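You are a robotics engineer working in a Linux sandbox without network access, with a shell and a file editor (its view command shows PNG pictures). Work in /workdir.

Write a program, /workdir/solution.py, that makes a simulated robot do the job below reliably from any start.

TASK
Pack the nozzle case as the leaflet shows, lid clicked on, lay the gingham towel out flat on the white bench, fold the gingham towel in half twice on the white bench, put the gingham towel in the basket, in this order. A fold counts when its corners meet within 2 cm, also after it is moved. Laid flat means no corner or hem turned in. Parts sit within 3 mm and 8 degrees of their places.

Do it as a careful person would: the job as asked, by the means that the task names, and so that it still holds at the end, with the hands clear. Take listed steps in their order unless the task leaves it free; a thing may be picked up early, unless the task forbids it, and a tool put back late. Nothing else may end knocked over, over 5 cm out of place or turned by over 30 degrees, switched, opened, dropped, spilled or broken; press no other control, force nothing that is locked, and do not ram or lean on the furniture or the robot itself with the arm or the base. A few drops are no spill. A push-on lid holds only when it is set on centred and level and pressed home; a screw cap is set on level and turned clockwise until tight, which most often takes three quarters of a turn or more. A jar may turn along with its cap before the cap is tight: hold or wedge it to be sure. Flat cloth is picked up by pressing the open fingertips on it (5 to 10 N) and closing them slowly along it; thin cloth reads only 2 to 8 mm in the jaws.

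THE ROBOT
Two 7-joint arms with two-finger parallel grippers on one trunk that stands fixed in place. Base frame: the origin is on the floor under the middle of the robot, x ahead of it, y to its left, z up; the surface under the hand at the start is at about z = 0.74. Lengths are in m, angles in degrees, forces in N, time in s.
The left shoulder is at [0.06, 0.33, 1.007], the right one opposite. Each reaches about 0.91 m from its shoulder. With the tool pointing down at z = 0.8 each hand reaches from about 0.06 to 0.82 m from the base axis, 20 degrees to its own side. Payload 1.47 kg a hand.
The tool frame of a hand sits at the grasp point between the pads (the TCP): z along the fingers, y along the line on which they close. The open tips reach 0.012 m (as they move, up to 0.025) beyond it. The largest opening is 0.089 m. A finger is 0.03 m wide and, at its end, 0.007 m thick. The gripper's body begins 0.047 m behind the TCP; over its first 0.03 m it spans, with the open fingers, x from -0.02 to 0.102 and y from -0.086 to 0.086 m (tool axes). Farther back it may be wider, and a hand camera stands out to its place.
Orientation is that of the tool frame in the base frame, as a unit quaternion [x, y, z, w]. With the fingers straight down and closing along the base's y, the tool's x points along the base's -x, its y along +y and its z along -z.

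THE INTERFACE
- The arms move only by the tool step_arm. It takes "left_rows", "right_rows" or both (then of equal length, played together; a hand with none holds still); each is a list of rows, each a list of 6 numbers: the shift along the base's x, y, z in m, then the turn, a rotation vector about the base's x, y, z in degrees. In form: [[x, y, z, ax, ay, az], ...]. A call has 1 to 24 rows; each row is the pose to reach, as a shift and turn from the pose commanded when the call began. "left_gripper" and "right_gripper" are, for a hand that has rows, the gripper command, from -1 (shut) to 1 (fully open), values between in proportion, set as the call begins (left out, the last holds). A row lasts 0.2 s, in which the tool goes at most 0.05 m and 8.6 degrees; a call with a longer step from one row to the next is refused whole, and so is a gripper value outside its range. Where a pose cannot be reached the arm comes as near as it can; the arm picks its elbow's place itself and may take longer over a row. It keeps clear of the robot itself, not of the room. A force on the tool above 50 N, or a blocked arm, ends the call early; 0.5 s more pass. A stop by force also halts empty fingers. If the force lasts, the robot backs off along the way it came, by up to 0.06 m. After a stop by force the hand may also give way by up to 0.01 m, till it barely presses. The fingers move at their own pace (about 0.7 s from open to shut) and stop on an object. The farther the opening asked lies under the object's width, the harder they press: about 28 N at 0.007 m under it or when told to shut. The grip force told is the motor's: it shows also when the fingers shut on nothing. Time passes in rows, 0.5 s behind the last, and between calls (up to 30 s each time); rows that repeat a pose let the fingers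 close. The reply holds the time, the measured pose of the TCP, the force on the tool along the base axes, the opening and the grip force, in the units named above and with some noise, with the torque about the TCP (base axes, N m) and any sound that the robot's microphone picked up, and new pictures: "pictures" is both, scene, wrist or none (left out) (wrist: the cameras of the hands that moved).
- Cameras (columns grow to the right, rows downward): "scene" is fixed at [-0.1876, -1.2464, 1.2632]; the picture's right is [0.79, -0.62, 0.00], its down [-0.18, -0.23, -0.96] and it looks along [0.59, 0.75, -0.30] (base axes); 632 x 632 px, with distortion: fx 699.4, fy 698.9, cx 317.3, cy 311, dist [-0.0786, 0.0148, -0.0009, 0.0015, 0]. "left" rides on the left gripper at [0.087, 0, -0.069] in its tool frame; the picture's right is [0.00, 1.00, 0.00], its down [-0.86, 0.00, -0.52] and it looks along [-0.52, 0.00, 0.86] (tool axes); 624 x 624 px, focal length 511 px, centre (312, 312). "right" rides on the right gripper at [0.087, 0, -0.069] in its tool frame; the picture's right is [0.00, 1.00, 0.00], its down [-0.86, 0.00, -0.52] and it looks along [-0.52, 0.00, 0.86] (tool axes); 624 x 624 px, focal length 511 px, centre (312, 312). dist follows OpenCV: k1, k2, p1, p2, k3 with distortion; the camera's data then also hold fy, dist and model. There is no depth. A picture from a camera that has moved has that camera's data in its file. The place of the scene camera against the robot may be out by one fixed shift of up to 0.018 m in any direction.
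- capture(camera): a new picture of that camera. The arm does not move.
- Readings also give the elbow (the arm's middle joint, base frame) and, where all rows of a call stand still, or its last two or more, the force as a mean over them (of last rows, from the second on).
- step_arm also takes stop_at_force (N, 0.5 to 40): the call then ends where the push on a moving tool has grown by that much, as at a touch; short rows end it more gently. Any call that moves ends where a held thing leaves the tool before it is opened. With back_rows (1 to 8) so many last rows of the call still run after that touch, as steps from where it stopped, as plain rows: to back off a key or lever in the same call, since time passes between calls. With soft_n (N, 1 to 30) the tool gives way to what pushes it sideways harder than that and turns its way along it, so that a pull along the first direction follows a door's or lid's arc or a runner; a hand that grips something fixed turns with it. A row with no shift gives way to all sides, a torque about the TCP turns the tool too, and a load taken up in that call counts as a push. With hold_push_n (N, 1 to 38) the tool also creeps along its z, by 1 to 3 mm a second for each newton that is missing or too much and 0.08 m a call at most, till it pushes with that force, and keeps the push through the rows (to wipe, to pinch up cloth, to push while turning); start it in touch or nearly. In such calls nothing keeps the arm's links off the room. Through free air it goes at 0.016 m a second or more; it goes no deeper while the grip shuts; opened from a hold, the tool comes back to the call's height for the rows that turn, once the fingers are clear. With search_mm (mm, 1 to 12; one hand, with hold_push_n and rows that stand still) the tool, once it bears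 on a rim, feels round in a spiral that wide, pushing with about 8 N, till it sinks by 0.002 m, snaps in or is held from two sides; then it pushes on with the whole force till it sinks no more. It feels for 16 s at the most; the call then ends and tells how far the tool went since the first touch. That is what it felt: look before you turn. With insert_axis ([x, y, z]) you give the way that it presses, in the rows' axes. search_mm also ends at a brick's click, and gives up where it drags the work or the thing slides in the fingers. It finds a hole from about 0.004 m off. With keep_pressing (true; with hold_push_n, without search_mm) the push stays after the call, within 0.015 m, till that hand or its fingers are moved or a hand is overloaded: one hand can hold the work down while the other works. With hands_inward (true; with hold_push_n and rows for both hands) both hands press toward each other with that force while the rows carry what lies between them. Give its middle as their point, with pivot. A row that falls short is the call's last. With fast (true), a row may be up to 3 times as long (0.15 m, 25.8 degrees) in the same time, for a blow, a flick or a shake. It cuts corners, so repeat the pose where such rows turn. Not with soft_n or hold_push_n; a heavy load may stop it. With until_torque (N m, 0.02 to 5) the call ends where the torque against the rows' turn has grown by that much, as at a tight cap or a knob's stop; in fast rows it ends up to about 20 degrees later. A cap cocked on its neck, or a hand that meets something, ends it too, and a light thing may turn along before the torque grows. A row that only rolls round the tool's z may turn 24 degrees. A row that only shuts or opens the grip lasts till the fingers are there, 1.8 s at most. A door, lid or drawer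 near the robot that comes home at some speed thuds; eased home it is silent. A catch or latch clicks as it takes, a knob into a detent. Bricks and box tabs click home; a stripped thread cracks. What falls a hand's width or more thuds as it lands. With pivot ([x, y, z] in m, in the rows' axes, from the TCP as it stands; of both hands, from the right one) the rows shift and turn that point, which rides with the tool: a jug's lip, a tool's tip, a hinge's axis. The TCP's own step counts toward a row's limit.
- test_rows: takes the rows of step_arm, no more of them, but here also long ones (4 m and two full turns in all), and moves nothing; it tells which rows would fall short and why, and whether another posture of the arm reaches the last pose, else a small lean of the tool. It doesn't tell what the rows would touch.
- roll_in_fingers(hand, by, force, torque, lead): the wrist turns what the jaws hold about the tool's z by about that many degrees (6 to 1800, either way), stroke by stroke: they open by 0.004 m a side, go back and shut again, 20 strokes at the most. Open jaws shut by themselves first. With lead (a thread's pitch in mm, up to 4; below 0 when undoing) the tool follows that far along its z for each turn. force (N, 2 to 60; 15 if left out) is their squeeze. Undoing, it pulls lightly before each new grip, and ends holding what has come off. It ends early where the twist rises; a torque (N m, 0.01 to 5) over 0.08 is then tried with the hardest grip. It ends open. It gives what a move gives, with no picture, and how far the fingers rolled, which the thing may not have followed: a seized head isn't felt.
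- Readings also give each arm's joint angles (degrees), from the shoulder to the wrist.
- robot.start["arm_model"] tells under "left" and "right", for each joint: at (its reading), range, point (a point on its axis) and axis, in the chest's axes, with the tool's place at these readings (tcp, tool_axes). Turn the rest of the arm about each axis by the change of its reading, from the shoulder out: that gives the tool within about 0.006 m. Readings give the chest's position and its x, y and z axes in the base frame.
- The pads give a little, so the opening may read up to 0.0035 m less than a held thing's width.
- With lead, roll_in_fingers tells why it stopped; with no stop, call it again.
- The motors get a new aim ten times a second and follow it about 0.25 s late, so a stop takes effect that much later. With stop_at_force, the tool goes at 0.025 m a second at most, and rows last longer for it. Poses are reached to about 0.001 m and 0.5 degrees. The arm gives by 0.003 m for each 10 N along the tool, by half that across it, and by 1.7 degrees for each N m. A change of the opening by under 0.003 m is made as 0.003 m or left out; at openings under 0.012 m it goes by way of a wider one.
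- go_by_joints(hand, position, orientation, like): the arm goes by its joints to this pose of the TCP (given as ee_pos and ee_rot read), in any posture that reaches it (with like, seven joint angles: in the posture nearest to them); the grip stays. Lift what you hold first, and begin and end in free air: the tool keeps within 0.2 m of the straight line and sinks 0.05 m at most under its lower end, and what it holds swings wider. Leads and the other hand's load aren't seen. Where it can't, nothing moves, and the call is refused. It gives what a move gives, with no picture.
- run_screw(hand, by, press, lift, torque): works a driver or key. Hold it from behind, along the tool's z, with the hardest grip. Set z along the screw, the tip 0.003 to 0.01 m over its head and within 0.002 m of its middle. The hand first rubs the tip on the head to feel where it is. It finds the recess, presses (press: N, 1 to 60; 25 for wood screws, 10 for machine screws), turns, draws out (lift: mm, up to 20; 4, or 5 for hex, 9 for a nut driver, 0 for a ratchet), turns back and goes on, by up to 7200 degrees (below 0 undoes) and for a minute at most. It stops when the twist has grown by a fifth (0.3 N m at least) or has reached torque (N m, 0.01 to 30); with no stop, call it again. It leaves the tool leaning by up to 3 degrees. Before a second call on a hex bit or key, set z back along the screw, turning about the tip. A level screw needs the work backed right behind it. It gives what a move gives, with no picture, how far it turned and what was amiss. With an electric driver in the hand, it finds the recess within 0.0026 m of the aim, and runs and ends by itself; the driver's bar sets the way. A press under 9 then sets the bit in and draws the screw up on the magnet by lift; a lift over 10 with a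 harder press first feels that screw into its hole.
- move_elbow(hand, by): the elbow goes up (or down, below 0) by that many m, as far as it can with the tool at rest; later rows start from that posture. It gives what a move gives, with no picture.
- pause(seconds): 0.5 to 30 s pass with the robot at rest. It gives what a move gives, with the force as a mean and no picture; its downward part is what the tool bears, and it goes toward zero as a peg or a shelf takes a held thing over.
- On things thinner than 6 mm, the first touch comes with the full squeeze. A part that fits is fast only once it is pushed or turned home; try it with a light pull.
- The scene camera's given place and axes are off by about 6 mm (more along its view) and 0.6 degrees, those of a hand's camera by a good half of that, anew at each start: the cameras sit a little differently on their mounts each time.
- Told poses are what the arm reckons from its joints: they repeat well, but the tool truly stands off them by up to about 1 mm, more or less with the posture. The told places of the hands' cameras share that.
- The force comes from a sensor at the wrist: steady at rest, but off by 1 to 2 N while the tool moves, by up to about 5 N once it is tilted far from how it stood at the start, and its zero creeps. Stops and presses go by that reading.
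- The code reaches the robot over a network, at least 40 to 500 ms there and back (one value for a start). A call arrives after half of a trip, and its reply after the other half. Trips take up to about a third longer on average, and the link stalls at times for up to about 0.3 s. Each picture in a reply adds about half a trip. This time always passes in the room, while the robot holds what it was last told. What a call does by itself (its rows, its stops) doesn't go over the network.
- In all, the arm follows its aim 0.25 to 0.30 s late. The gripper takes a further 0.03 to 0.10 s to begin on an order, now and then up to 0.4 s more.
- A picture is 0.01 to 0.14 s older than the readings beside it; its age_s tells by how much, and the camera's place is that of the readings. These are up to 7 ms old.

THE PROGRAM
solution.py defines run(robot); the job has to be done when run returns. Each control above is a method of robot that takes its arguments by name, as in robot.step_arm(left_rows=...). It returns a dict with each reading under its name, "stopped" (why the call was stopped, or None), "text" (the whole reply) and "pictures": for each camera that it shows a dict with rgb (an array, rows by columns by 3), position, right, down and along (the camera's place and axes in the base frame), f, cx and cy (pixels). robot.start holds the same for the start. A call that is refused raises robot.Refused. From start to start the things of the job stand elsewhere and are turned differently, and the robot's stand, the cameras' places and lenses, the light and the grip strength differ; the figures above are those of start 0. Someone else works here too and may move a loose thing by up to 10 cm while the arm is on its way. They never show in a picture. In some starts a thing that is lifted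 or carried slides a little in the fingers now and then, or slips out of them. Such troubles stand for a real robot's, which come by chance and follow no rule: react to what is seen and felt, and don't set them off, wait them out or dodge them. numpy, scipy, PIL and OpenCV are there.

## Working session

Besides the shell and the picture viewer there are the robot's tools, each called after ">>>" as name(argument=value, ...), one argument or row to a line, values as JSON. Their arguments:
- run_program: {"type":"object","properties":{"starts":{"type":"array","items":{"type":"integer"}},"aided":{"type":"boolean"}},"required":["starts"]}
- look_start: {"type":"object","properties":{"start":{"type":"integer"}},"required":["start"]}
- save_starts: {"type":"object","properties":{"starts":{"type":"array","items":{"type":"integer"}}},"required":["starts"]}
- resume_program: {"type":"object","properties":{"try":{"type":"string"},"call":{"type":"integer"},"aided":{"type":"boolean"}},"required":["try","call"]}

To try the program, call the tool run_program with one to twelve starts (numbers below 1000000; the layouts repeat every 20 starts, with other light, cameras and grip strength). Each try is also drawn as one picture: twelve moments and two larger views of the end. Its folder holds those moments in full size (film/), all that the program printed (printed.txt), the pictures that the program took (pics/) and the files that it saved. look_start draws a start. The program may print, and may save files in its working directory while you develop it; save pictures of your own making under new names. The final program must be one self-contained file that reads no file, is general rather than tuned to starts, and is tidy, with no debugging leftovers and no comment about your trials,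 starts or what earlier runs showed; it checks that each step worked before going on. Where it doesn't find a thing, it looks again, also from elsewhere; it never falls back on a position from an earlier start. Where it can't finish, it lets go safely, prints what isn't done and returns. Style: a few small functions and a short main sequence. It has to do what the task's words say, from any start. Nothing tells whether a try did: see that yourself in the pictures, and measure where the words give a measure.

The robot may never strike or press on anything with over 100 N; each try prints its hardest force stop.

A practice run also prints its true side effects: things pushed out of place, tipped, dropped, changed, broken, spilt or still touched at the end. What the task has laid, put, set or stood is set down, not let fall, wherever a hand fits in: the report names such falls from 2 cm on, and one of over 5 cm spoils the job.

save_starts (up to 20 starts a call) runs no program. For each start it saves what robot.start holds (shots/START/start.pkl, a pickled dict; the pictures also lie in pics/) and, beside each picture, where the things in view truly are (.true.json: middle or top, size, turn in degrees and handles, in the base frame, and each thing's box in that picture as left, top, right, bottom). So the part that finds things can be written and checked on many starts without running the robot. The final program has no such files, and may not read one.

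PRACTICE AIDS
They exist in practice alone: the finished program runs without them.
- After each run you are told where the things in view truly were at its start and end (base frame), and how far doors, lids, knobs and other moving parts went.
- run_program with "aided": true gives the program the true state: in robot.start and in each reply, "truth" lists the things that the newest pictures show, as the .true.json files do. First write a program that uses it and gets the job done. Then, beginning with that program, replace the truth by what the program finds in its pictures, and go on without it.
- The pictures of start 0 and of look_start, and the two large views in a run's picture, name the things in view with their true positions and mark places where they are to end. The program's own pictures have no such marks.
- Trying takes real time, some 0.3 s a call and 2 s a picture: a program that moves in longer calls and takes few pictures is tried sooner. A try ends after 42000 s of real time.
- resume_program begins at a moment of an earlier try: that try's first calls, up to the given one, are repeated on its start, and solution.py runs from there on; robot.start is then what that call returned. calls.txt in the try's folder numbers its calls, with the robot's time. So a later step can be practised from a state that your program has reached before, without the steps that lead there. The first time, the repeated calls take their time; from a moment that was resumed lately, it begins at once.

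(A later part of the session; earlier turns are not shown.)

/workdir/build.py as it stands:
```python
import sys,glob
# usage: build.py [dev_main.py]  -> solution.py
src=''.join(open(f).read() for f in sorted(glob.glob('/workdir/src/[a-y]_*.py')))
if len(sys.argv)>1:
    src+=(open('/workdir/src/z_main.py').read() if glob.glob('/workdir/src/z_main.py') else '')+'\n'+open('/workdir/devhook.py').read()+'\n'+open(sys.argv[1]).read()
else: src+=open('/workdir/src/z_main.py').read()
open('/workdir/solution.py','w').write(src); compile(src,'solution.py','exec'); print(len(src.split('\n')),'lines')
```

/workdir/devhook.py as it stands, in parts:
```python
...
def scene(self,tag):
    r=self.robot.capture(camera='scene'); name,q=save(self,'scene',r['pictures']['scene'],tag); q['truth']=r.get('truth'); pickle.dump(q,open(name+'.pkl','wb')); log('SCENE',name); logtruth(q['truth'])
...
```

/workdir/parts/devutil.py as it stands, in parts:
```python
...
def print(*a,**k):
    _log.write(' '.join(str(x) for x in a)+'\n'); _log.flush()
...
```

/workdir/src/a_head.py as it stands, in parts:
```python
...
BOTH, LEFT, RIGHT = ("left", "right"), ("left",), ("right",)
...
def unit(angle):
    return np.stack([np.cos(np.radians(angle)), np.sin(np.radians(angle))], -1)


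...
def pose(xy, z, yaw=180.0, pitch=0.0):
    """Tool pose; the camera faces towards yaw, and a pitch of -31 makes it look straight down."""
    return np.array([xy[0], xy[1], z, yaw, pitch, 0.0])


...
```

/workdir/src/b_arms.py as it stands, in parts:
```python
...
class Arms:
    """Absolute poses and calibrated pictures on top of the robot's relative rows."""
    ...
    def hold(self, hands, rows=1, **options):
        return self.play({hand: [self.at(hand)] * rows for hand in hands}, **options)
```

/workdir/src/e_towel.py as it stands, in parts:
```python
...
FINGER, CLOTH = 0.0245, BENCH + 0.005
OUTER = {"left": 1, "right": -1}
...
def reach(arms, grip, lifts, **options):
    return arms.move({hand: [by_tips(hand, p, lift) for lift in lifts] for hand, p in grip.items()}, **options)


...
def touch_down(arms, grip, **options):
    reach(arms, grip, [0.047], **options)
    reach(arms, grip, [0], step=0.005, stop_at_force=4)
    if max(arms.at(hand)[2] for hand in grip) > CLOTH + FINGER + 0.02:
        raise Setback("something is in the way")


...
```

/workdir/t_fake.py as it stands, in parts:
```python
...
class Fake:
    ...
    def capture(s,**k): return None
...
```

```bash
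cd /workdir; cat t_ear.py; python3 t_ear.py 019; python3 t_ear.py 017; python3 sumf2.py 019
```

```text
import re,sys,ast,glob,numpy as np
for d in sorted(glob.glob(f'runs/{sys.argv[1]}_*')):
    out=[];C=None
    for l in open(d+'/log.txt'):
        m=re.search(r'TRUE towel (\[\[.*\]\]) top (\S+)',l)
        if m: C=np.array(ast.literal_eval(m[1]))*1000
        if l.startswith('STATE') and ('spread' in l or 'wiped' in l): out.append(l.split()[1][-4:]+'z'+','.join('%d'%(z-740) for z in C[:,2])+(' L%d,%d'%(np.linalg.norm((C[0]-C[3])[:2]),np.linalg.norm((C[1]-C[2])[:2])) if 'wiped' in l else ''))
    print(d[-3:],*out)
800 adf1z1,2,1,19 adn1z1,1,3,19 ipedz1,1,1,13 L315,314
802 missz1,5,1,16 adf1z1,2,14,23 adn1z1,1,2,20 ipedz1,1,3,12 L315,313
804 adf1z1,2,20,21 adn1z1,5,5,17 ipedz1,4,4,13 L314,313
805 adf1z1,2,3,16 adn1z1,1,1,16 ipedz1,1,1,13 L313,312
806 adf1z1,2,31,36 adn1z1,2,1,15 ipedz1,1,1,12 L312,312
807 adf1z1,2,23,26 adn1z1,2,1,12 ipedz1,1,1,8 L314,314
810 adf1z1,3,6,20 adn1z1,4,1,17 ipedz1,4,1,12 L314,316
812 adf1z1,4,1,17 adn1z1,8,1,18 ipedz1,7,1,14 L316,313
813 adf1z1,3,6,17 missz1,3,6,17 missz1,3,6,17 missz1,3,6,17 missz1,3,6,17
814 adf1z1,2,1,15 adn1z1,1,1,16 ipedz1,1,1,13 L313,313
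816 adf1z1,2,9,15 adn1z1,2,9,16 ipedz1,1,6,13 L313,312
818 adf1z1,2,15,20 missz1,2,11,20 missz1,2,9,20 missz1,2,1,20 missz1,2,1,12
700 adf1z1,4,1,16 df-1z2,1,12,1 dn-1z3,3,11,1 ipedz3,1,7,1 L316,315
702 adf1z1,2,1,16 adn1z1,1,1,16 ipedz3,1,1,13 L306,313
704 adf1z1,2,9,26 adn1z1,9,8,16 ipedz1,6,5,12 L315,312
705 adf1z1,1,1,16 adn1z1,1,1,17 ipedz1,1,1,13 L313,312
706 adf1z1,2,15,43 adn1z1,1,1,13 ipedz1,1,1,12 L313,310 dn-1z1,1,1,12 ipedz1,1,1,8 L302,313
707 missz1,5,1,17 adf1z1,2,1,15 adn1z1,2,1,16 ipedz1,1,1,12 L313,315
710 adf1z1,2,1,20 adn1z1,11,1,17 ipedz2,6,1,15 L315,314
712 adf1z1,4,10,15 adn1z1,2,1,16 ipedz1,2,1,12 L314,312
713 adf1z1,3,16,16 adn1z1,6,1,16
714 adf1z1,2,1,17 adn1z1,1,1,17 ipedz1,1,1,14 L314,312
716 adf1z1,3,1,15 adn1z1,6,1,16 ipedz1,5,1,13 L314,314
718 adf1z1,2,25,24 adn1z1,2,3,10 ipedz1,1,3,7 L315,314
800 40 25 0.006 0.12 24 1 s2.4/2.0 fold1(-8 -10 -2)(-18 -20 -3) s6.8/5.3 
    fold2 (0 -11 6)(10 2 8)(6 5 5)(-16 5 5) 25/25 z30 s3.5 
    basket (1 -9 15)(10 5 13)(2 -3 9)(-14 8 11) 24/24 z32
802 25 25 0.007 0.08 24 -1 s2.3/2.3 fold1(4 7 -1)(9 7 12) s5.5/5.5 
    fold2 (4 10 1)(-6 -6 1)(-6 -10 2)(7 7 16) 22/26 z29 s4.4 
    basket (0 -1 6)(-3 -4 6)(-2 -6 9)(6 11 22) 19/24 z27
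804 25 0 0.006 0.1 24 -1 s2.8/4.7 fold1(8 4 0)(7 3 17) s3.1/4.7 
    fold2 (9 17 2)(-5 -4 3)(-4 -10 4)(0 -4 21) 30/30 z28 s6.5 
    basket (4 4 8)(-2 -5 10)(-4 -5 11)(2 5 25) 12/18 z25
805 0 0 0.005 0.08 4 -1 s2.3/2.3 fold1(8 2 1)(8 2 8) s3.1/4.7 
    fold2 (10 20 1)(-4 -3 1)(-5 -9 7)(-2 -7 17) 33/34 z30 s6.8 
    basket (8 7 7)(-2 -7 6)(-3 -7 14)(-3 8 23) 18/23 z35
806 0 0 0.007 0.1 4 1 s2.9/2.3 fold1(-6 -7 -3)(-23 -18 -4) s7.9/5.2 
    fold2 (5 -11 1)(10 -2 6)(3 10 4)(-19 2 4) 29/29 z26 s4.3 
    basket (4 -10 13)(20 16 6)(-8 -10 12)(-16 6 26) 38/42 z46
807 25 0 0.006 0.07 24 -1 s2.9/2.9 fold1(-28 27 -6)(4 29 8) s5.5/4.1 
    fold2 (-14 -7 3)(6 14 1)(3 -24 5)(6 17 18) 41/43 z29 s3.2 
    basket (-15 -14 7)(5 -2 6)(1 -10 17)(10 26 20) 48/50 z29
810 40 40 0.008 0.07 4 -1 s10.0/2.4 fold1(5 -3 2)(1 1 10) s7.2/6.8 
    fold2 (5 11 1)(-3 -5 4)(-2 -6 11)(1 -1 17) 18/21 z18 s3.2 
    basket (-2 -1 6)(0 -5 10)(0 -4 17)(2 9 22) 14/19 z26
812 40 0 0.005 0.1 24 -1 s7.1/2.4 fold1(14 -5 5)(-11 -3 15) s7.1/7.5 
    fold2 (8 10 1)(-9 -4 10)(2 -6 18)(-1 0 28) 23/30 z28 s4.1 
    basket (8 2 6)(-9 -8 14)(1 -4 25)(0 10 31) 20/27 z31
814 0 25 0.007 0.07 4 1 s4.3/2.3 fold1(-16 -14 2)(-27 -23 0) s4.0/4.3 
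    fold2 (-4 -19 7)(7 4 1)(9 27 1)(-13 -11 6) 48/48 z29 s4.0 
    basket (-5 -4 18)(12 12 6)(5 -4 6)(-13 -4 15) 30/31 z29
816 0 0 0.007 0.13 4 -1 s10.2/2.6 fold1(6 -3 0)(-2 -4 16) s7.7/5.1 
    fold2 (8 14 1)(-4 -3 1)(-2 -5 5)(-4 -6 19) 23/29 z22 s4.5 
    basket (8 2 6)(-6 -2 7)(-4 -3 12)(0 4 23) 15/19 z38
```

```bash
cd /workdir; cat t_fake.py; cat t_zoom.py; cat mont.py; head -c 1500 runs/019_start805/calls.txt; cat runs/019_start805/printed.txt | head
```

```text
# offline: kinematic stand-in for the robot, to catch plain errors and refused rows
import sys,os,pickle,numpy as np
os.makedirs('/tmp/fk_start0',exist_ok=True); os.chdir('/tmp/fk_start0')
exec(open('/workdir/solution.py').read())
LAY=pickle.load(open('/workdir/layouts.pkl','rb'))
class Fake:
    def __init__(s):
        s.start=dict(pickle.load(open('/workdir/shots/0/start.pkl','rb'))); s.start['pictures']={}; s.last=dict(s.start); s.notes=[]
    def step_arm(s,**k):
        l=dict(s.last); l['stopped']=None; l['text']=''
        for h in BOTH:
            if h+'_rows' in k:
                R=np.array(k[h+'_rows']); d=np.diff(np.vstack([np.zeros(6),R]),axis=0)
                assert np.linalg.norm(d[:,:3],axis=1).max()<=0.05 and np.linalg.norm(d[:,3:],axis=1).max()<=8.6,(h,np.abs(d).max(0))
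                l[h+'_ee_pos']=(np.array(l[h+'_ee_pos'])+R[-1,:3]).tolist(); r=Rotation.from_rotvec(R[-1,3:],degrees=True)*Rotation.from_quat(l[h+'_ee_rot']); l[h+'_ee_rot']=r.as_quat().tolist()
                if h+'_gripper' in k: l[h+'_opening']=max((k[h+'_gripper']+1)*WIDE/2,0.005)
                if k.get('hold_push_n') in (6,8,10) and k.get(h+'_gripper')==-1: s.notes.append(h[0]+'%.0f/%.0f/%.0f'%tuple(A.at(h)[3:]))
        l['time_s']+=0.2*len(R)+0.7; s.last=l; return l
    def move_elbow(s,**k): return s.last
    def capture(s,**k): return None
scene=lambda *a:None; corner_shift=weave_shift=lambda *a:np.zeros(2); Arms.view=lambda s,h:None; Arms.look=lambda s,h:None
def rect(x,y,dx,dy):
    c=np.array([[x,y+dy/2],[x,y-dy/2],[x+dx,y-dy/2],[x+dx,y+dy/2]])
    return Shape(np.vstack([np.linspace(c[k-1],c[k],50) for k in range(4)]),c,np.array([dy,dx,dy,dx]),np.zeros(4),dx*dy/TOWEL.prod())
for n in range(20):
    r=Fake(); A=Arms(r); l=LAY[n]; b=Bench(l['front']-0.005,(l['tray']+l['basket'])/2,abs(l['tray']-l['basket'])/2); f,m,h=b
    overview(A,b); o=A.at('left'); spread(A,b,rect(f+.15,m,.1,.28),NEAR,True); overview(A,b); spread(A,b,rect(f+.04,m,.3,.47),NEAR,False); overview(A,b); s=rect(f+.03,m,.312,.473)
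    iron(A,b,s,FAR); iron(A,b,s,NEAR); overview(A,b); k=1 if n in(14,6) else -1; fold_once(A,b,None,s,k); y=np.clip(.03+.04*k,m-.07,m+.07); overview(A,b)
    V.update(lean=40,relean=40); spot=fold_again(A,b,None,rect(np.clip(.36,f+.06,f+.08)-.015,y,.23,.312)); r.notes.append('R%.0f/%.0f'%tuple(A.at('right')[4:])); overview(A,b)
    to_basket(A,take_crease(A,spot),np.r_[f+.18,m+.39,5]); put_down(A,b)
    print(n,'%.2f %.2f %.3f'%b,'ov%.0f/%.0f'%tuple(o[4:]),k,*r.notes,round(A.last['time_s']))
import sys,glob,pickle,cv2,numpy as np
from mont import mont
# out cols files... : crop scene pictures around the towel
def crop(f,size=400):
    p=pickle.load(open(f[:-4]+'.pkl','rb')); im=cv2.imread(f)
    t=[t for t in p['truth'] or [] if t['name']=='gingham towel']
    P=np.array(t[0]['own_corners']+[p['last'][h+'_ee_pos'] for h in ('left','right') if p['last'][h+'_opening']<0.02])
    q=(P-p['position'])@np.array([p['right'],p['down'],p['along']]).T; q=p['f']*q[:,:2]/q[:,2:]+[p['cx'],p['cy']]
    c=(q.max(0)+q.min(0))/2; h=(q.max(0)-q.min(0)).max()/2+22; s=size/(2*h)
    im=cv2.warpAffine(im,np.array([[s,0,size/2-s*c[0]],[0,s,size/2-s*c[1]]]),(size,size),flags=cv2.INTER_CUBIC)
    im=np.clip(im*(215/np.percentile(im,95)),0,255).astype(np.uint8)
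    cv2.putText(im,f.split('/')[1][-3:]+' '+f.split('_')[-1][:-4],(4,size-8),0,0.6,(255,0,0),2); return im
if __name__=='__main__': mont([crop(f) for f in sys.argv[3:]],sys.argv[1],int(sys.argv[2]))
import sys, cv2, numpy as np
def mont(files, out, cols=3, size=None):
    ims=[cv2.imread(f) if isinstance(f,str) else f for f in files]
    h=size or max(i.shape[0] for i in ims)
    ims=[cv2.resize(i,(int(round(i.shape[1]*h/i.shape[0])),h),interpolation=cv2.INTER_AREA) for i in ims]
    w=max(i.shape[1] for i in ims)
    ims=[np.pad(i,((0,0),(0,w-i.shape[1]),(0,0))) for i in ims]
    while len(ims)%cols: ims.append(np.zeros_like(ims[0]))
    cv2.imwrite(out,np.vstack([np.hstack(ims[i:i+cols]) for i in range(0,len(ims),cols)]))
if __name__=='__main__':
    mont(sys.argv[4:],sys.argv[1],int(sys.argv[2]),int(sys.argv[3]) or None)
1 5.7 s step_arm
2 6.9 s step_arm
3 8.2 s move_elbow
4 9.0 s step_arm
5 10.2 s step_arm
6 11.0 s step_arm
7 12.1 s step_arm
8 13.0 s step_arm
9 16.5 s step_arm
10 18.1 s step_arm
11 19.1 s step_arm
12 21.8 s step_arm
13 23.0 s step_arm
14 24.8 s step_arm
15 26.3 s step_arm
16 27.7 s step_arm
17 30.3 s step_arm
18 31.6 s step_arm
19 35.6 s step_arm
20 36.8 s step_arm
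21 37.7 s step_arm
22 38.9 s step_arm
23 41.4 s step_arm
24 45.0 s step_arm
25 46.2 s step_arm
26 47.4 s step_arm
27 50.3 s step_arm
28 51.1 s step_arm
29 54.9 s step_arm
30 55.7 s step_arm
31 56.8 s step_arm
32 59.4 s step_arm
33 60.7 s step_arm
34 61.9 s step_arm
35 63.2 s step_arm
36 64.8 s step_arm
37 67.3 s step_arm
38 68.5 s step_arm
39 70.3 s step_arm
40 71.5 s step_arm
41 72.6 s step_arm
42 73.8 s step_arm
43 76.0 s step_arm
44 79.5 s step_arm
45 80.7 s step_arm
46 81.8 s step_arm
47 85.4 s step_arm
48 86.6 s move_elbow
49 87.5 s step_arm
50 91.3 s step_arm
51 94.0 s step_arm
52 95.7 s step_arm
53 97.1 s step_arm
54 98.3 s step_arm
55 100.3 s step_arm
56 103.0 s step_arm
57 104.6 s step_arm
58 106.1 s step_arm
59 107.1 s step_arm
60 110.8 s step_arm
61 111.9 s move_elbow
62 112.8 s step_arm
63 113.9 s step_arm
64 114.7 s step_arm
65 117.8 s step_arm
66 119.8 s step_arm
67 121.5 s step_arm
68 123.3 s step_arm
69 126.0 s step_arm
70 127.2 s step_arm
71 128.5 s step_arm
72 129.7 s step_arm
73 131.0 s step_arm
74 133.0 s step_arm
75 133.2 s capture
76 135.6 s step_arm
77 139.8 s step_arm
78 141.7 s step_arm
79done 227.5
```

```bash
cd /workdir; python3 t_zoom.py v/a.png 3 runs/019_start805/008_scene_pinched1.png runs/019_start805/010_scene_laid1.png runs/019_start805/014_scene_laid2.png runs/019_start810/*scene_laid2.png runs/019_start805/023_scene_hang3.png runs/019_start805/013_scene_hang2.png; ls runs/019_start805/pics | head -40; python3 mont.py v/b.png 3 500 runs/019_start805/007_left_overview.png runs/019_start805/017_left_body.png runs/019_start805/024_left_body.png
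```

```text
000_left.json
000_left.png
000_right.json
000_right.png
000_scene.json
000_scene.png
005_left.json
005_left.png
007_left.json
007_left.png
010_left.json
010_left.png
013_left.json
013_left.png
013_right.json
013_right.png
036_left.json
036_left.png
039_left.json
039_left.png
039_right.json
039_right.png
063_left.json
063_left.png
080_left.json
080_left.png
082_left.json
082_left.png
086_left.json
086_left.png
086_right.json
086_right.png
096_scene.json
096_scene.png
101_scene.json
101_scene.png
103_scene.json
103_scene.png
110_left.json
110_left.png
```

View /workdir/v/a.png

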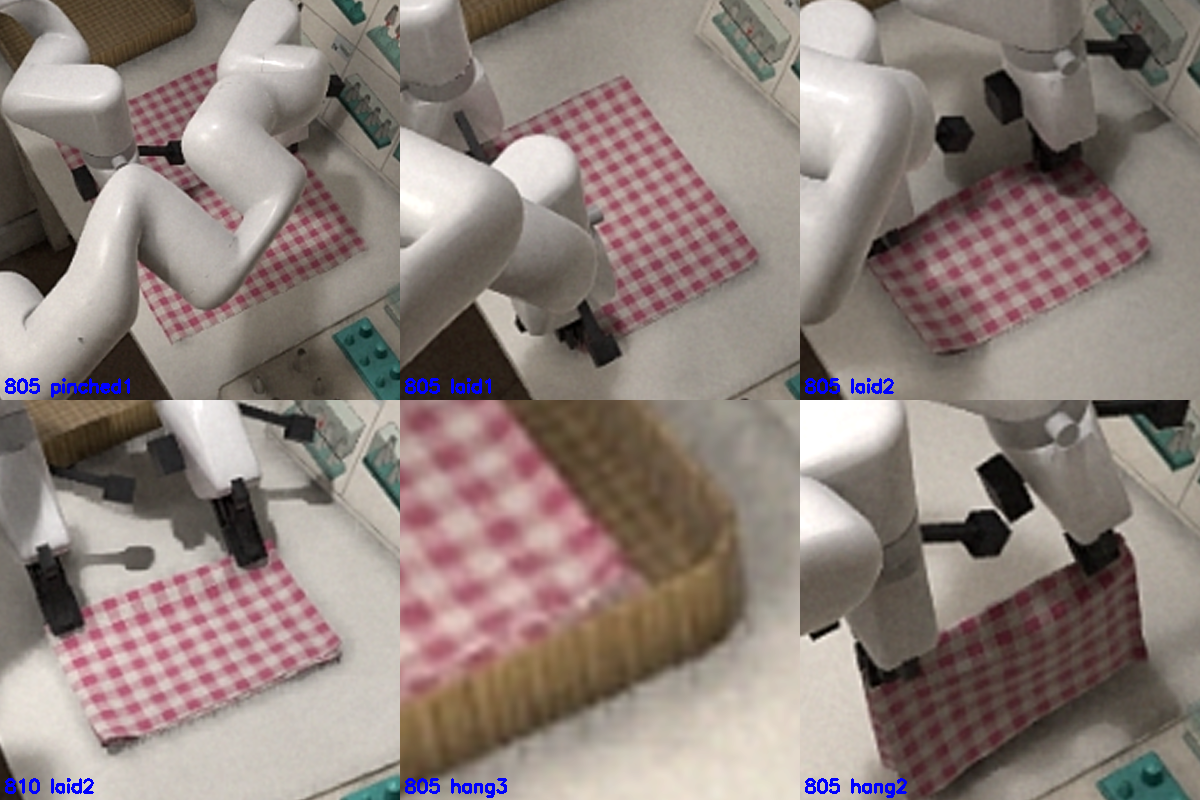

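View /workdir/v/b.png

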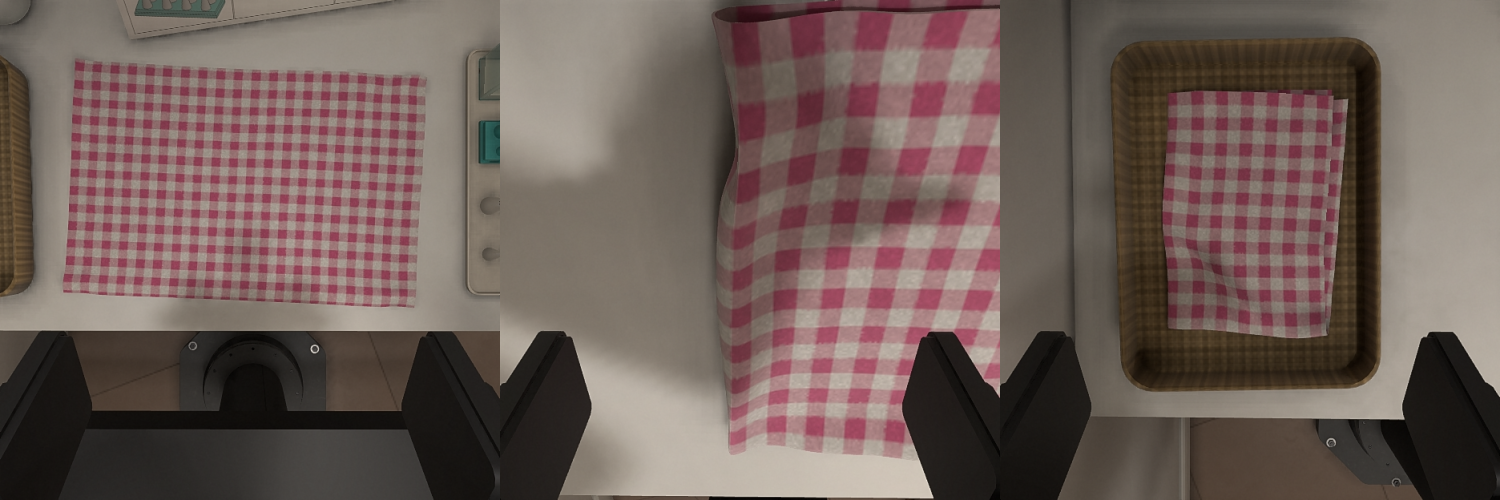

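```bash
cd /workdir; grep -v "TRUE [a-su-z]" runs/019_start813/log.txt | sed -n '1,12p;28,52p' | cut -c1-250; echo; grep -v "TRUE [a-su-z]" runs/019_start818/log.txt | sed -n '30,52p' | cut -c1-250; cat t_elb.py
```

```text
{'left': (array([ 0.0016, -0.0381, -0.098 ]), np.float32(0.8832831)), 'right': (array([ 0.0008, -0.0393, -0.1036]), np.float32(0.6405733))}
VAR {'lean': 25, 'relean': 25, 'low': 0.007, 'lift': 0.12, 'iron': 24, 'side': -1}
    7.3 l[0.3709, 0.0503, 1.1966]y180 F[0.2, 0.2, -0.3] o88.7 e[-0.07, 0.3, 1.27] r[0.4197, -0.41, 0.9197]y180 F[-0.1, 0.3, 0.2] o88.7 e[0.04, -0.29, 1.3] w0.089  
LOOK 001_left_overview t= 9.9 real=25 mountq 0.88
     TRUE towel [[0.391, -0.003, 0.741], [0.473, -0.15, 0.745], [0.324, -0.132, 0.741], [0.367, 0.143, 0.761]] top 0.811 open 0.21
  > free_bench () = (0.1979 0.0394 0.2080)
    11.9 l[0.2681, 0.0394, 1.1958]y180 F[-0.1, -0.2, 0.2] o88.7 e[-0.08, 0.37, 1.26] r[0.3997, -0.4204, 0.9202]y180 F[0.0, 0.0, 0.1] o88.7 e[0.02, -0.29, 1.3] w0.089  
LOOK 002_left_overview t= 12.9 real=33 mountq 0.88
  > free_bench () = (0.1970 -0.0153 0.2630)
    14.5 l[0.2686, -0.016, 1.197]y180 F[0.4, -0.1, 0.1] o88.7 e[-0.05, 0.34, 1.28] r[0.4, -0.4759, 0.9202]y180 F[0.0, 0.5, 0.3] o88.7 e[0.04, -0.3, 1.3] w0.089  
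LOOK 003_left_overview t= 17.4 real=44 mountq 0.88
  > free_bench () = (0.1965 -0.0138 0.2610)
    45.0 l[0.4102, 0.1754, 1.0986]y180 F[0.2, -2.3, -0.4] o1.5 e[0.01, 0.44, 1.28] r[0.4095, -0.2029, 1.0979]y180 F[-0.2, 2.1, -0.1] o2.7 e[-0.07, -0.26, 1.27]  {'stop_at_force': 3} STOP stopped in row 9 (left hand): the force on the tool changed by 
    46.4 l[0.4102, 0.1754, 1.0985]y180 F[0.3, -2.3, -0.5] o1.5 e[0.01, 0.44, 1.28] r[0.4095, -0.203, 1.0978]y180 F[-0.1, 2.3, 0.1] o2.7 e[-0.07, -0.26, 1.27]   
    47.6 l[0.4103, 0.1728, 1.0984]y180 F[0.2, -0.5, -0.2] o1.5 e[0.01, 0.44, 1.28] r[0.4107, -0.2002, 1.0986]y180 F[0.1, 0.3, -0.1] o2.7 e[-0.07, -0.26, 1.27]   
    49.0 l[0.4102, 0.1727, 1.0984]y180 F[0.2, -0.4, -0.3] o1.5 e[0.01, 0.44, 1.28] r[0.4107, -0.1999, 1.0987]y180 F[-0.1, 0.2, -0.1] o2.7 e[-0.07, -0.26, 1.27]   
GAP 370
    51.5 l[0.1798, 0.194, 1.0768]y180 F[0.3, -0.4, -0.1] o1.5 e[-0.01, 0.45, 1.27] r[0.1752, -0.1584, 1.0782]y180 F[0.1, 0.2, 0.1] o2.7 e[-0.18, -0.28, 1.18]   
    55.3 l[0.525, 0.204, 0.7704]y180 F[0.2, -0.2, 0.0] o1.5 e[0.18, 0.26, 1.27] r[0.5253, -0.1656, 0.772]y180 F[-0.4, -0.1, 1.5] o2.7 e[0.16, -0.2, 1.25]   
    57.1 l[0.5244, 0.2039, 0.7703]y180 F[0.2, 0.0, -0.2] o27.5 e[0.18, 0.26, 1.27] r[0.5256, -0.1655, 0.7708]y180 F[-0.1, 0.1, 0.3] o28.1 e[0.16, -0.2, 1.25] w0.028  
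    58.5 l[0.5067, 0.2047, 0.8386]y180 F[0.4, 0.1, -0.1] o27.5 e[0.12, 0.3, 1.3] r[0.5068, -0.1664, 0.8382]y180 F[0.2, -0.2, -0.1] o28.1 e[0.12, -0.25, 1.29]   
    61.6 l[0.2681, -0.0142, 1.1961]y180 F[0.3, -0.1, -0.4] o88.7 e[0.02, 0.38, 1.3] r[0.3996, -0.4742, 0.92]y180 F[0.1, -0.1, 0.1] o88.7 e[-0.02, -0.49, 1.24] w0.089  
LOOK 005_left_overview t= 62.6 real=413 mountq 0.88
     TRUE towel [[0.271, 0.227, 0.741], [0.318, -0.236, 0.743], [0.607, -0.193, 0.746], [0.58, 0.214, 0.757]] top 0.766 open 0.89
STATE spreadf1 [462, 288, 412, 314] [4, 9, 3, 8] 0.897
    66.2 l[0.2743, 0.0965, 1.0299]y140 F[0.1, 0.2, -0.1] o39.9 e[0.0, 0.5, 1.24] r[0.3647, -0.353, 0.8857]y226 F[-0.1, 0.0, 0.0] o40.5 e[-0.01, -0.53, 1.22] w0.040  STOP stopped in row 9 (left hand): the arm was blocked (forearm on something outside)
MISS stopped in row 9 (left hand): the arm was blocked (forearm on something outside); the commanded pose is now the measured one
    67.3 l[0.2743, 0.0964, 1.03]y140 F[0.1, 0.3, 0.1] o39.9 e[0.0, 0.5, 1.24] r[0.3647, -0.353, 0.8858]y226 F[-0.2, -0.1, 0.1] o40.5 e[-0.01, -0.53, 1.22] w0.040  
    68.3 l[0.2741, 0.0967, 1.0301]y140 F[0.0, -0.1, 0.2] o39.9 e[0.01, 0.49, 1.25] r[0.3647, -0.3529, 0.8858]y226 F[-0.1, 0.1, 0.1] o40.5 e[-0.01, -0.53, 1.22]   
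    70.7 l[0.2678, -0.0147, 1.1961]y180 F[0.2, 0.1, -0.1] o88.7 e[0.01, 0.38, 1.3] r[0.3999, -0.4742, 0.9198]y180 F[0.1, -0.3, 0.0] o88.7 e[-0.02, -0.49, 1.24] w0.089  
LOOK 006_left_overview t= 71.7 real=438 mountq 0.88
STATE spreadmiss [464, 289, 410, 315] [3, 9, 3, 8] 0.897
    75.5 l[0.2746, 0.105, 1.0174]y137 F[-0.2, 0.2, -0.2] o40.5 e[-0.02, 0.5, 1.24] r[0.363, -0.3452, 0.8845]y229 F[-0.1, 0.0, 0.1] o40.5 e[-0.01, -0.53, 1.21] w0.040  STOP stopped in row 9 (left hand): the arm was blocked (forearm on something outsid
MISS stopped in row 9 (left hand): the arm was blocked (forearm on something outside); the commanded pose is now the measured one
    76.5 l[0.2746, 0.1049, 1.0173]y137 F[-0.2, 0.2, 0.2] o40.5 e[-0.01, 0.5, 1.24] r[0.363, -0.3451, 0.8845]y229 F[-0.1, 0.0, 0.1] o40.5 e[-0.01, -0.53, 1.21] w0.040  
    77.6 l[0.2744, 0.1052, 1.0174]y137 F[0.2, -0.1, -0.1] o40.5 e[-0.01, 0.48, 1.25] r[0.363, -0.3452, 0.8845]y229 F[-0.1, -0.1, 0.0] o40.5 e[-0.01, -0.53, 1.21]   
    80.1 l[0.2677, -0.0136, 1.1963]y180 F[0.1, 0.1, -0.8] o88.7 e[-0.0, 0.37, 1.3] r[0.4001, -0.4741, 0.9194]y180 F[0.0, 0.0, 0.2] o88.4 e[-0.02, -0.5, 1.24] w0.089  

    41.0 l[0.4121, 0.3216, 1.0993]y180 F[0.3, 0.1, 0.2] o1.5 e[-0.07, 0.38, 1.27] r[0.4131, -0.0509, 1.0979]y180 F[0.0, 0.4, 0.2] o1.5 e[0.05, -0.35, 1.3]   
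    42.3 l[0.4122, 0.3209, 1.0993]y180 F[0.1, 0.2, 0.2] o1.5 e[-0.07, 0.38, 1.27] r[0.4128, -0.0507, 1.0979]y180 F[-0.2, 0.1, 0.3] o1.5 e[0.05, -0.35, 1.3]   
GAP 370
    44.8 l[0.1919, 0.3189, 1.0754]y180 F[-0.4, -0.2, -0.8] o1.5 e[-0.08, 0.38, 1.27] r[0.173, -0.0498, 1.0786]y180 F[0.5, 0.4, 0.0] o1.5 e[-0.03, -0.45, 1.26]   
    48.2 l[0.5276, 0.3212, 0.771]y180 F[0.3, 0.3, 0.1] o1.5 e[0.19, 0.31, 1.28] r[0.5274, -0.0494, 0.7708]y180 F[0.0, 0.3, 0.5] o1.5 e[0.2, -0.23, 1.25]   
    49.5 l[0.5276, 0.3209, 0.7701]y180 F[0.3, 0.2, 0.2] o27.6 e[0.19, 0.31, 1.27] r[0.5271, -0.0498, 0.7706]y180 F[0.4, 0.3, 0.6] o27.6 e[0.2, -0.23, 1.25] w0.028  
    50.7 l[0.5094, 0.3216, 0.8392]y180 F[0.6, 0.3, -0.1] o27.6 e[0.12, 0.33, 1.3] r[0.509, -0.0497, 0.8387]y180 F[-0.2, 0.4, 0.0] o27.6 e[0.16, -0.26, 1.28]   
    53.3 l[0.343, 0.1353, 1.2028]y180 F[0.5, 0.2, 0.1] o88.8 e[-0.06, 0.38, 1.27] r[0.3997, -0.3246, 0.92]y180 F[0.2, -0.5, 0.3] o88.8 e[-0.0, -0.37, 1.3] w0.089  
LOOK 005_left_overview t= 54.2 real=349 mountq 0.91
     TRUE towel [[0.284, 0.353, 0.741], [0.343, -0.101, 0.742], [0.588, -0.084, 0.755], [0.594, 0.326, 0.76]] top 0.765 open 0.87
STATE spreadf1 [443, 256, 418, 316] [3, 30, 5, 4] 0.871
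    58.0 l[0.5913, 0.3243, 0.8493]y88 F[0.0, 0.0, -0.1] o39.9 e[0.21, 0.28, 1.26] r[0.5805, -0.0735, 0.8484]y268 F[0.5, 0.1, -0.1] o40.5 e[0.22, -0.24, 1.24] w0.040  
  > corner_shift ( [0.6016 0.3343] 43.3556) = [-0.0077 -0.0011]
  > corner_shift ( [ 0.5896 -0.0837] -46.6444) = [-0.0047 -0.0043]
    60.7 l[0.5834, 0.3239, 0.817]y88 F[-0.2, 0.0, -0.2] o39.9 e[0.22, 0.27, 1.25] r[0.5749, -0.0772, 0.8177]y268 F[0.1, 0.3, -0.2] o40.5 e[0.23, -0.23, 1.24]   
    62.5 l[0.5832, 0.3233, 0.7977]y88 F[-0.2, 0.1, -0.1] o39.9 e[0.22, 0.27, 1.25] r[0.575, -0.0771, 0.8001]y268 F[-0.1, -0.1, 0.2] o40.5 e[0.23, -0.23, 1.23]  {'stop_at_force': 4} STOP stopped in row 6 (right hand): the force on the tool changed by 
MISS something is in the way
    64.1 l[0.5835, 0.3235, 0.7979]y88 F[-0.2, 0.2, 0.0] o39.9 e[0.22, 0.27, 1.25] r[0.575, -0.0779, 0.7991]y268 F[0.1, 0.4, -0.2] o40.5 e[0.23, -0.23, 1.23] w0.040  
    65.2 l[0.5834, 0.3236, 0.8698]y88 F[-0.2, 0.0, -0.6] o39.9 e[0.19, 0.28, 1.27] r[0.5751, -0.0779, 0.8697]y268 F[0.2, 0.2, -0.7] o40.5 e[0.21, -0.24, 1.25]   
    68.9 l[0.3426, 0.1355, 1.2041]y180 F[0.6, 0.4, 0.7] o88.8 e[-0.06, 0.38, 1.27] r[0.4001, -0.3244, 0.9201]y180 F[0.0, 0.3, 0.6] o88.8 e[0.0, -0.37, 1.3] w0.089  
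LOOK 006_left_overview t= 69.8 real=395 mountq 0.91
     TRUE towel [[0.284, 0.353, 0.741], [0.343, -0.101, 0.742], [0.591, -0.085, 0.751], [0.594, 0.326, 0.76]] top 0.765 open 0.87
STATE spreadmiss [444, 255, 417, 317] [3, 28, 6, 5] 0.870
import re,sys,numpy as np,pickle,glob
S=np.array([0.06,0.33,1.007])
def swing(p,e):
    w=np.array(p)+[0,0,0.247]-S; a=w/np.linalg.norm(w); up=np.array([0,0,1.])-a*a[2]; up/=np.linalg.norm(up); side=np.cross(up,a)
    d=np.array(e)-S; return np.degrees(np.arctan2(d@side,d@up))
for d in sys.argv[1:]:
    out=[];prev=None
    for l in open(d+'/log.txt'):
        m=re.search(r'^\s+(\S+) .*l\[([^\]]*)\]y(-?\d+) F\S+ \S+ \S+ o\S+ e\[([^\]]*)\]',l)
        if m:
            p=eval(m[2]);e=eval(m[4]);s=swing(p,e)
            if prev is None or abs(s-prev)>4: out.append('%s(%.2f %.2f %.2f y%s)%+d/%.2f'%(m[1],*p,m[3],s,e[1])); prev=s
    print(d[-3:],*out)
```

```bash
cd /workdir; head -1 runs/019_start805/log.txt; cat > m_ear.py <<'EOF'
def corners(arms,tag):
    scene(arms,tag); r=arms.robot.capture(camera='left')
    T=[t for t in (r.get('truth') or []) if t['name']=='gingham towel']
    cv2.imwrite('e_%s.png'%tag,r['pictures']['left']['rgb'][...,::-1])
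    C=np.array(T[0]['own_corners']); print(tag,np.round((C-[0,0,.74])*1000).astype(int).tolist(),T[0]['top_z']); return C
def run(robot):
    arms=Arms(robot); arms.yaw={'left':180,'right':180}
    C=corners(arms,'0')
    for close in (0.006,0.010,0.016,0.026):
        W=0.044
        grip={h:pose(C[i,:2]-(W/2+0.004)*unit(45*OUTER[h]),CLOTH,180-45*OUTER[h]) for h,i in (('left',3),('right',2))}
        reach(arms,grip,[0.08],width=W); touch_down(arms,grip)
        arms.hold(BOTH,rows=3,hold_push_n=6); corners(arms,'p%d'%(close*1000))
        arms.hold(BOTH,rows=3,hold_push_n=6,width=W-close); corners(arms,'c%d'%(close*1000))
        arms.hold(BOTH,rows=3,hold_push_n=6,width=W)
        reach(arms,grip,[0.06]); C=corners(arms,'up%d'%(close*1000))
EOF
python3 build.py m_ear.py
```

```text
{'left': (array([ 0.001 , -0.0396, -0.1015]), np.float32(0.880975)), 'right': (array([ 0.0008, -0.0407, -0.1012]), np.float32(0.90982926))}
900 lines
```

>>> resume_program(
  try="019_start805",
  call=64,
  aided=true,
)

```text
start 805: the program ran to its end; ended at 169 s after 54 calls; force stops 0; side effects: none; picture: runs/020_start805/film.png
truly, at the start (base frame, m): nozzle case middle [0.551, -0.38, 0.76], turned -90.0 degrees; large piping nozzle middle [0.466, -0.316, 0.764], turned -90.0 degrees; large piping nozzle middle [0.401, -0.359, 0.764], turned -90.0 degrees; large piping nozzle middle [0.466, -0.402, 0.764], turned -90.0 degrees; large piping nozzle middle [0.401, -0.445, 0.764], turned -90.0 degrees; small piping nozzle middle [0.401, -0.316, 0.759], turned -90.0 degrees; small piping nozzle middle [0.466, -0.359, 0.759], turned -90.0 degrees; small piping nozzle middle [0.401, -0.402, 0.759], turned -90.0 degrees; small piping nozzle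 middle [0.466, -0.445, 0.759], turned -90.0 degrees; nozzle case lid middle [0.636, -0.38, 0.769], turned -90.0 degrees; gingham towel middle [0.504, -0.027, 0.762], its own corners [[0.491, -0.003, 0.741], [0.573, -0.15, 0.745], [0.424, -0.132, 0.741], [0.467, 0.143, 0.761]], 21% lying open; white bench top [0.646, -0.005, 0.74], turned -90.0 degrees; basket top [0.498, 0.419, 0.745], turned -88.0 degrees; nozzle leaflet middle [0.816, -0.026, 0.873], turned -82.0 degrees
truly, at the end (base frame, m): nozzle case middle [0.551, -0.38, 0.76], turned -90.0 degrees; large piping nozzle middle [0.466, -0.316, 0.764], turned -90.0 degrees; large piping nozzle middle [0.401, -0.359, 0.764], turned -90.0 degrees; large piping nozzle middle [0.466, -0.402, 0.764], turned -90.0 degrees; large piping nozzle middle [0.401, -0.445, 0.764], turned -90.0 degrees; small piping nozzle middle [0.401, -0.316, 0.759], turned -90.0 degrees; small piping nozzle middle [0.466, -0.359, 0.759], turned -90.0 degrees; small piping nozzle middle [0.401, -0.402, 0.759], turned -90.0 degrees; small piping nozzle middle [0.466, -0.445, 0.759], turned -90.0 degrees; nozzle case lid middle [0.636, -0.38, 0.769], turned -90.0 degrees; gingham towel middle [0.515, 0.012, 0.741], its own corners [[0.371, 0.258, 0.741], [0.349, -0.216, 0.741], [0.658, -0.227, 0.741], [0.68, 0.237, 0.744]], 99% lying open; basket top [0.498, 0.419, 0.745], turned -88.0 degrees; draining tray middle [0.511, -0.38, 0.744], turned -90.0 degrees; nozzle leaflet middle [0.816, -0.026, 0.873], turned -82.0 degrees; basket middle [0.498, 0.419, 0.762], turned -88.0 degrees; purple t-shirt middle [0.833, 0.436, 0.776], its own corners (two of the hem, then the upper outer ends) [[0.841, 0.357, 0.745], [0.831, 0.43, 0.745], [0.932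, 0.487, 0.745], [0.759, 0.38, 0.745]], the middle of its top edge [0.856, 0.521, 0.749], 20% lying open
0 [[349, 260, 1], [328, -217, 1], [640, -234, 1], [662, 238, 13]] 0.753
p6 [[349, 260, 1], [328, -217, 1], [642, -233, 0], [665, 241, 0]] 0.748
c6 [[351, 260, 1], [331, -216, 1], [639, -230, 0], [663, 238, 0]] 0.748
up6 [[351, 260, 1], [331, -216, 1], [643, -232, 1], [664, 240, 10]] 0.75
p10 [[351, 260, 1], [331, -216, 1], [643, -232, 0], [666, 241, 0]] 0.747
c10 [[354, 259, 1], [334, -216, 1], [639, -227, 0], [663, 237, 0]] 0.75
up10 [[354, 259, 1], [334, -216, 1], [645, -230, 1], [667, 241, 7]] 0.747
p16 [[354, 259, 1], [334, -216, 1], [647, -231, 0], [668, 242, 0]] 0.747
c16 [[361, 257, 1], [341, -218, 1], [641, -223, 0], [663, 233, 0]] 0.751
up16 [[361, 257, 1], [341, -218, 1], [651, -229, 1], [672, 239, 3]] 0.749
p26 [[361, 257, 1], [341, -218, 1], [652, -229, 0], [673, 239, 0]] 0.749
c26 [[370, 259, 1], [349, -216, 1], [643, -216, 0], [663, 226, 0]] 0.752
up26 [[371, 258, 1], [349, -216, 1], [658, -227, 1], [680, 237, 4]] 0.748
```

```bash
cd /workdir; ls runs | tail -3; tail -3 runs/020_start805/calls.txt
python3 mont.py v/a.png 3 420 runs/020_start805/e_p16.png runs/020_start805/e_c16.png runs/020_start805/e_up16.png runs/020_start805/*scene_c16.png runs/020_start805/e_c26.png runs/020_start805/e_up26.png
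```

```text
019_start816
019_start818
020_start805
116 168.2 s step_arm
117 168.4 s capture
118 168.6 s capture
```

View /workdir/v/a.png

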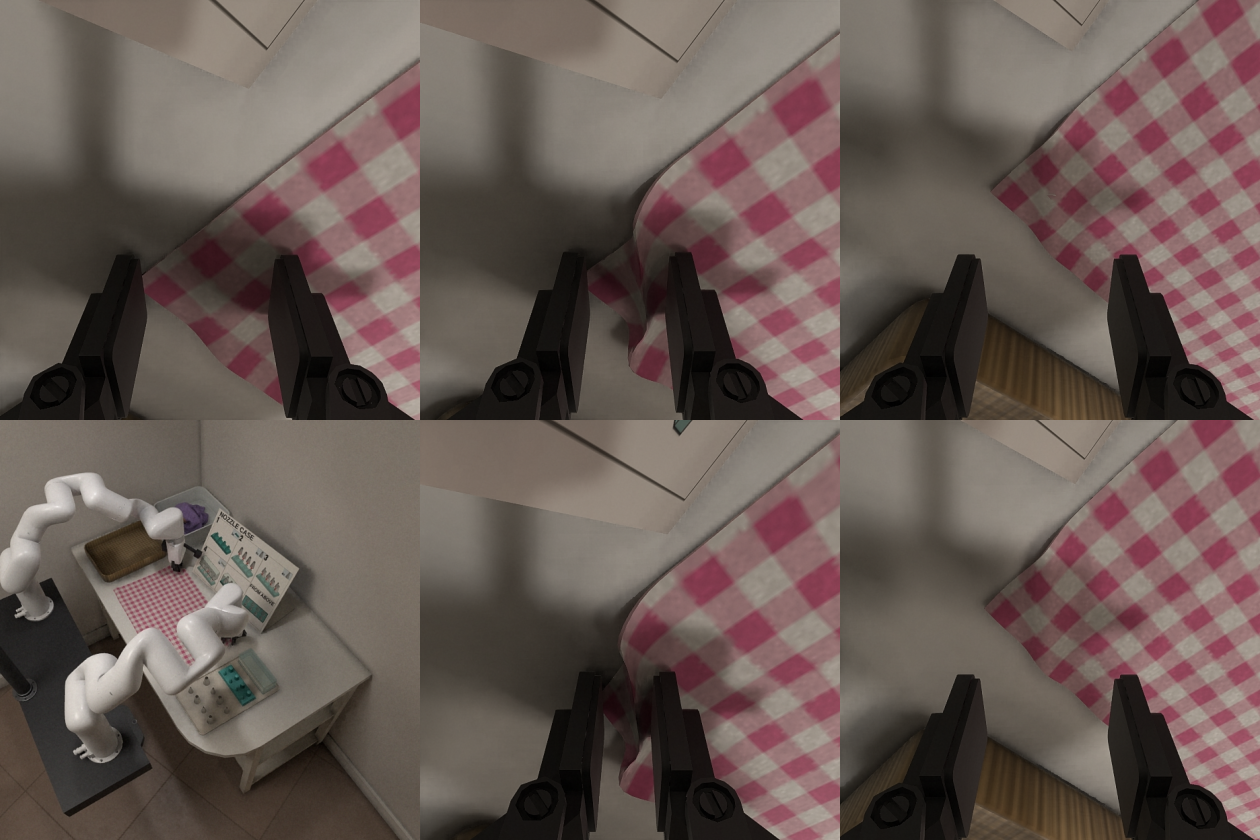

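```bash
cd /workdir; grep -h -o "STOP .*" runs/*/log.txt | grep -v "changed by" | sed -E 's/row [0-9]+/row N/; s/[0-9]+\.[0-9]+/X/g' | cut -c1-120 | sort | uniq -c | sort -rn | head -20; echo; grep -l -E "left the tool|leaves the tool|no longer" runs/*/log.txt | tr '\n' ' '; echo; grep -E "left the tool" runs/01[2-9]*/log.txt | cut -c1-200
```

```text
      7 STOP stopped in row N (left hand): the arm was blocked (forearm on something outside); the commanded pose is now th the 
      6 STOP stopped in row N (left hand): the held thing left the tool; the commanded pose is now the measured one
      3 STOP stopped in row N (left hand): the force on the tool passed its limit at 50 N (the readings are from after the 
      2 STOP stopped in row N (left hand): the arm was blocked (forearm on something outside); the commanded pose is now t the l
      2 STOP stopped in row N (left hand): the arm was blocked (forearm on somethin the left forearm leant on something, up to 3
      1 STOP stopped in row N (right hand): the held thing left the tool; the commanded pose is now the measured one
      1 STOP stopped in row N (right hand): the held thing left the tool; the comma
      1 STOP stopped in row N (right hand): the force on the tool passed its limit at 85 N (the readings are from after the
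      1 STOP stopped in row N (right hand): the force on the tool passed its limit at 62 N (the readings are from after th
      1 STOP stopped in row N (right hand): the force on the tool passed its limit at 58 N (the readings are from after the
      1 STOP stopped in row N (right hand): the force on the tool passed its limit at 55 N (the readings are from after th
      1 STOP stopped in row N (left hand): the held thing left the tool; the comman stops so far: 1, the hardest at 54 N
      1 STOP stopped in row N (left hand): the held thing left the tool; the comman head pan, tilt: [X, X]
      1 STOP stopped in row N (left hand): the held thing left the tool; the comman
      1 STOP stopped in row N (left hand): the held thing left the tool; the comma stops so far: 1, the hardest at 58 N
      1 STOP stopped in row N (left hand): the held thing left the tool; the comma
      1 STOP stopped in row N (left hand): the force on the tool passed its limit at 75 N (the readings are from after the 
      1 STOP stopped in row N (left hand): the force on the tool passed its limit at 70 N (the readings are from after the 
      1 STOP stopped in row N (left hand): the force on the tool passed its limit at 67 N (the readings are from after the 
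      1 STOP stopped in row N (left hand): the force on the tool passed its limit at 59 N (the readings are from after the 

runs/005_start105/log.txt runs/005_start106/log.txt runs/005_start107/log.txt runs/005_start108/log.txt runs/005_start111/log.txt runs/014_start412/log.txt runs/014_start423/log.txt runs/015_start505/log.txt runs/015_start508/log.txt runs/015_start512/log.txt runs/015_start514/log.txt runs/015_start515/log.txt 
runs/014_start412/log.txt:    72.4 l[0.4136, 0.1964, 0.8296]y92 F[0.0, 0.2, 0.0] o1.1 e[0.09, 0.31, 1.3] r[0.4246, -0.1911, 0.8283]y272 F[-0.1, 0.1, -0.2] o3.7 e[0.1, -0.31, 1.3]   STOP stopped in row
runs/014_start412/log.txt:SETBACK stopped in row 3 (left hand): the held thing left the tool; the commanded pose is now the measured one
runs/014_start423/log.txt:    35.1 l[0.4673, 0.2028, 1.1093]y180 F[0.1, -0.2, 0.1] o0.0 e[0.06, 0.31, 1.3] r[0.4664, -0.2075, 1.1088]y180 F[0.0, -0.1, -0.5] o2.0 e[0.05, -0.3, 1.3]  {'stop_at_force': 
runs/014_start423/log.txt:SETBACK stopped in row 9 (left hand): the held thing left the tool; the commanded pose is now the measured one
runs/015_start505/log.txt:    28.8 l[0.4775, 0.1357, 0.8595]y180 F[0.4, 0.1, -0.3] o0.0 e[0.15, 0.31, 1.29] r[0.442, -0.1158, 0.8593]y180 F[-0.1, -0.2, -0.3] o1.7 e[0.13, -0.32, 1.3]   STOP stopped in
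runs/015_start505/log.txt:SETBACK stopped in row 4 (left hand): the held thing left the tool; the commanded pose is now the measured one
runs/015_start508/log.txt:    210.2 l[0.3341, 0.272, 0.8491]y180 F[-0.5, 0.5, -0.2] o3.6 e[-0.03, 0.31, 1.29] r[0.3432, -0.1089, 0.8494]y180 F[-0.2, 0.5, 0.6] o0.0 e[0.04, -0.3, 1.3]   STOP stopped in
runs/015_start508/log.txt:SETBACK stopped in row 3 (right hand): the held thing left the tool; the commanded pose is now the measured one
runs/015_start512/log.txt:    85.1 l[0.5639, 0.2499, 1.0743]y90 F[0.0, -0.2, -0.3] o0.0 e[0.14, 0.32, 1.29] r[0.5635, -0.23, 1.0733]y270 F[0.1, -0.2, -0.7] o2.8 e[0.15, -0.33, 1.29]  {'stop_at_force':
runs/015_start512/log.txt:SETBACK stopped in row 7 (left hand): the held thing left the tool; the commanded pose is now the measured one
runs/015_start514/log.txt:    106.3 l[0.4821, 0.3034, 0.8486]y180 F[0.2, 0.2, 0.2] o0.0 e[0.12, 0.33, 1.3] r[0.4766, -0.0965, 0.8477]y179 F[-0.2, 0.2, -0.5] o9.6 e[0.15, -0.28, 1.28]   STOP stopped in
runs/015_start514/log.txt:SETBACK stopped in row 3 (left hand): the held thing left the tool; the commanded pose is now the measured one
runs/015_start515/log.txt:    84.4 l[0.5161, 0.3713, 0.8355]y100 F[-0.1, 0.1, -0.1] o29.2 e[0.16, 0.3, 1.29] r[0.6014, -0.0539, 0.8381]y281 F[0.2, -0.1, 0.0] o29.5 e[0.23, -0.2, 1.22]   STOP stopped i
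runs/015_start515/log.txt:SETBACK stopped in row 2 (left hand): the held thing left the tool; the commanded pose is now the measured one
```

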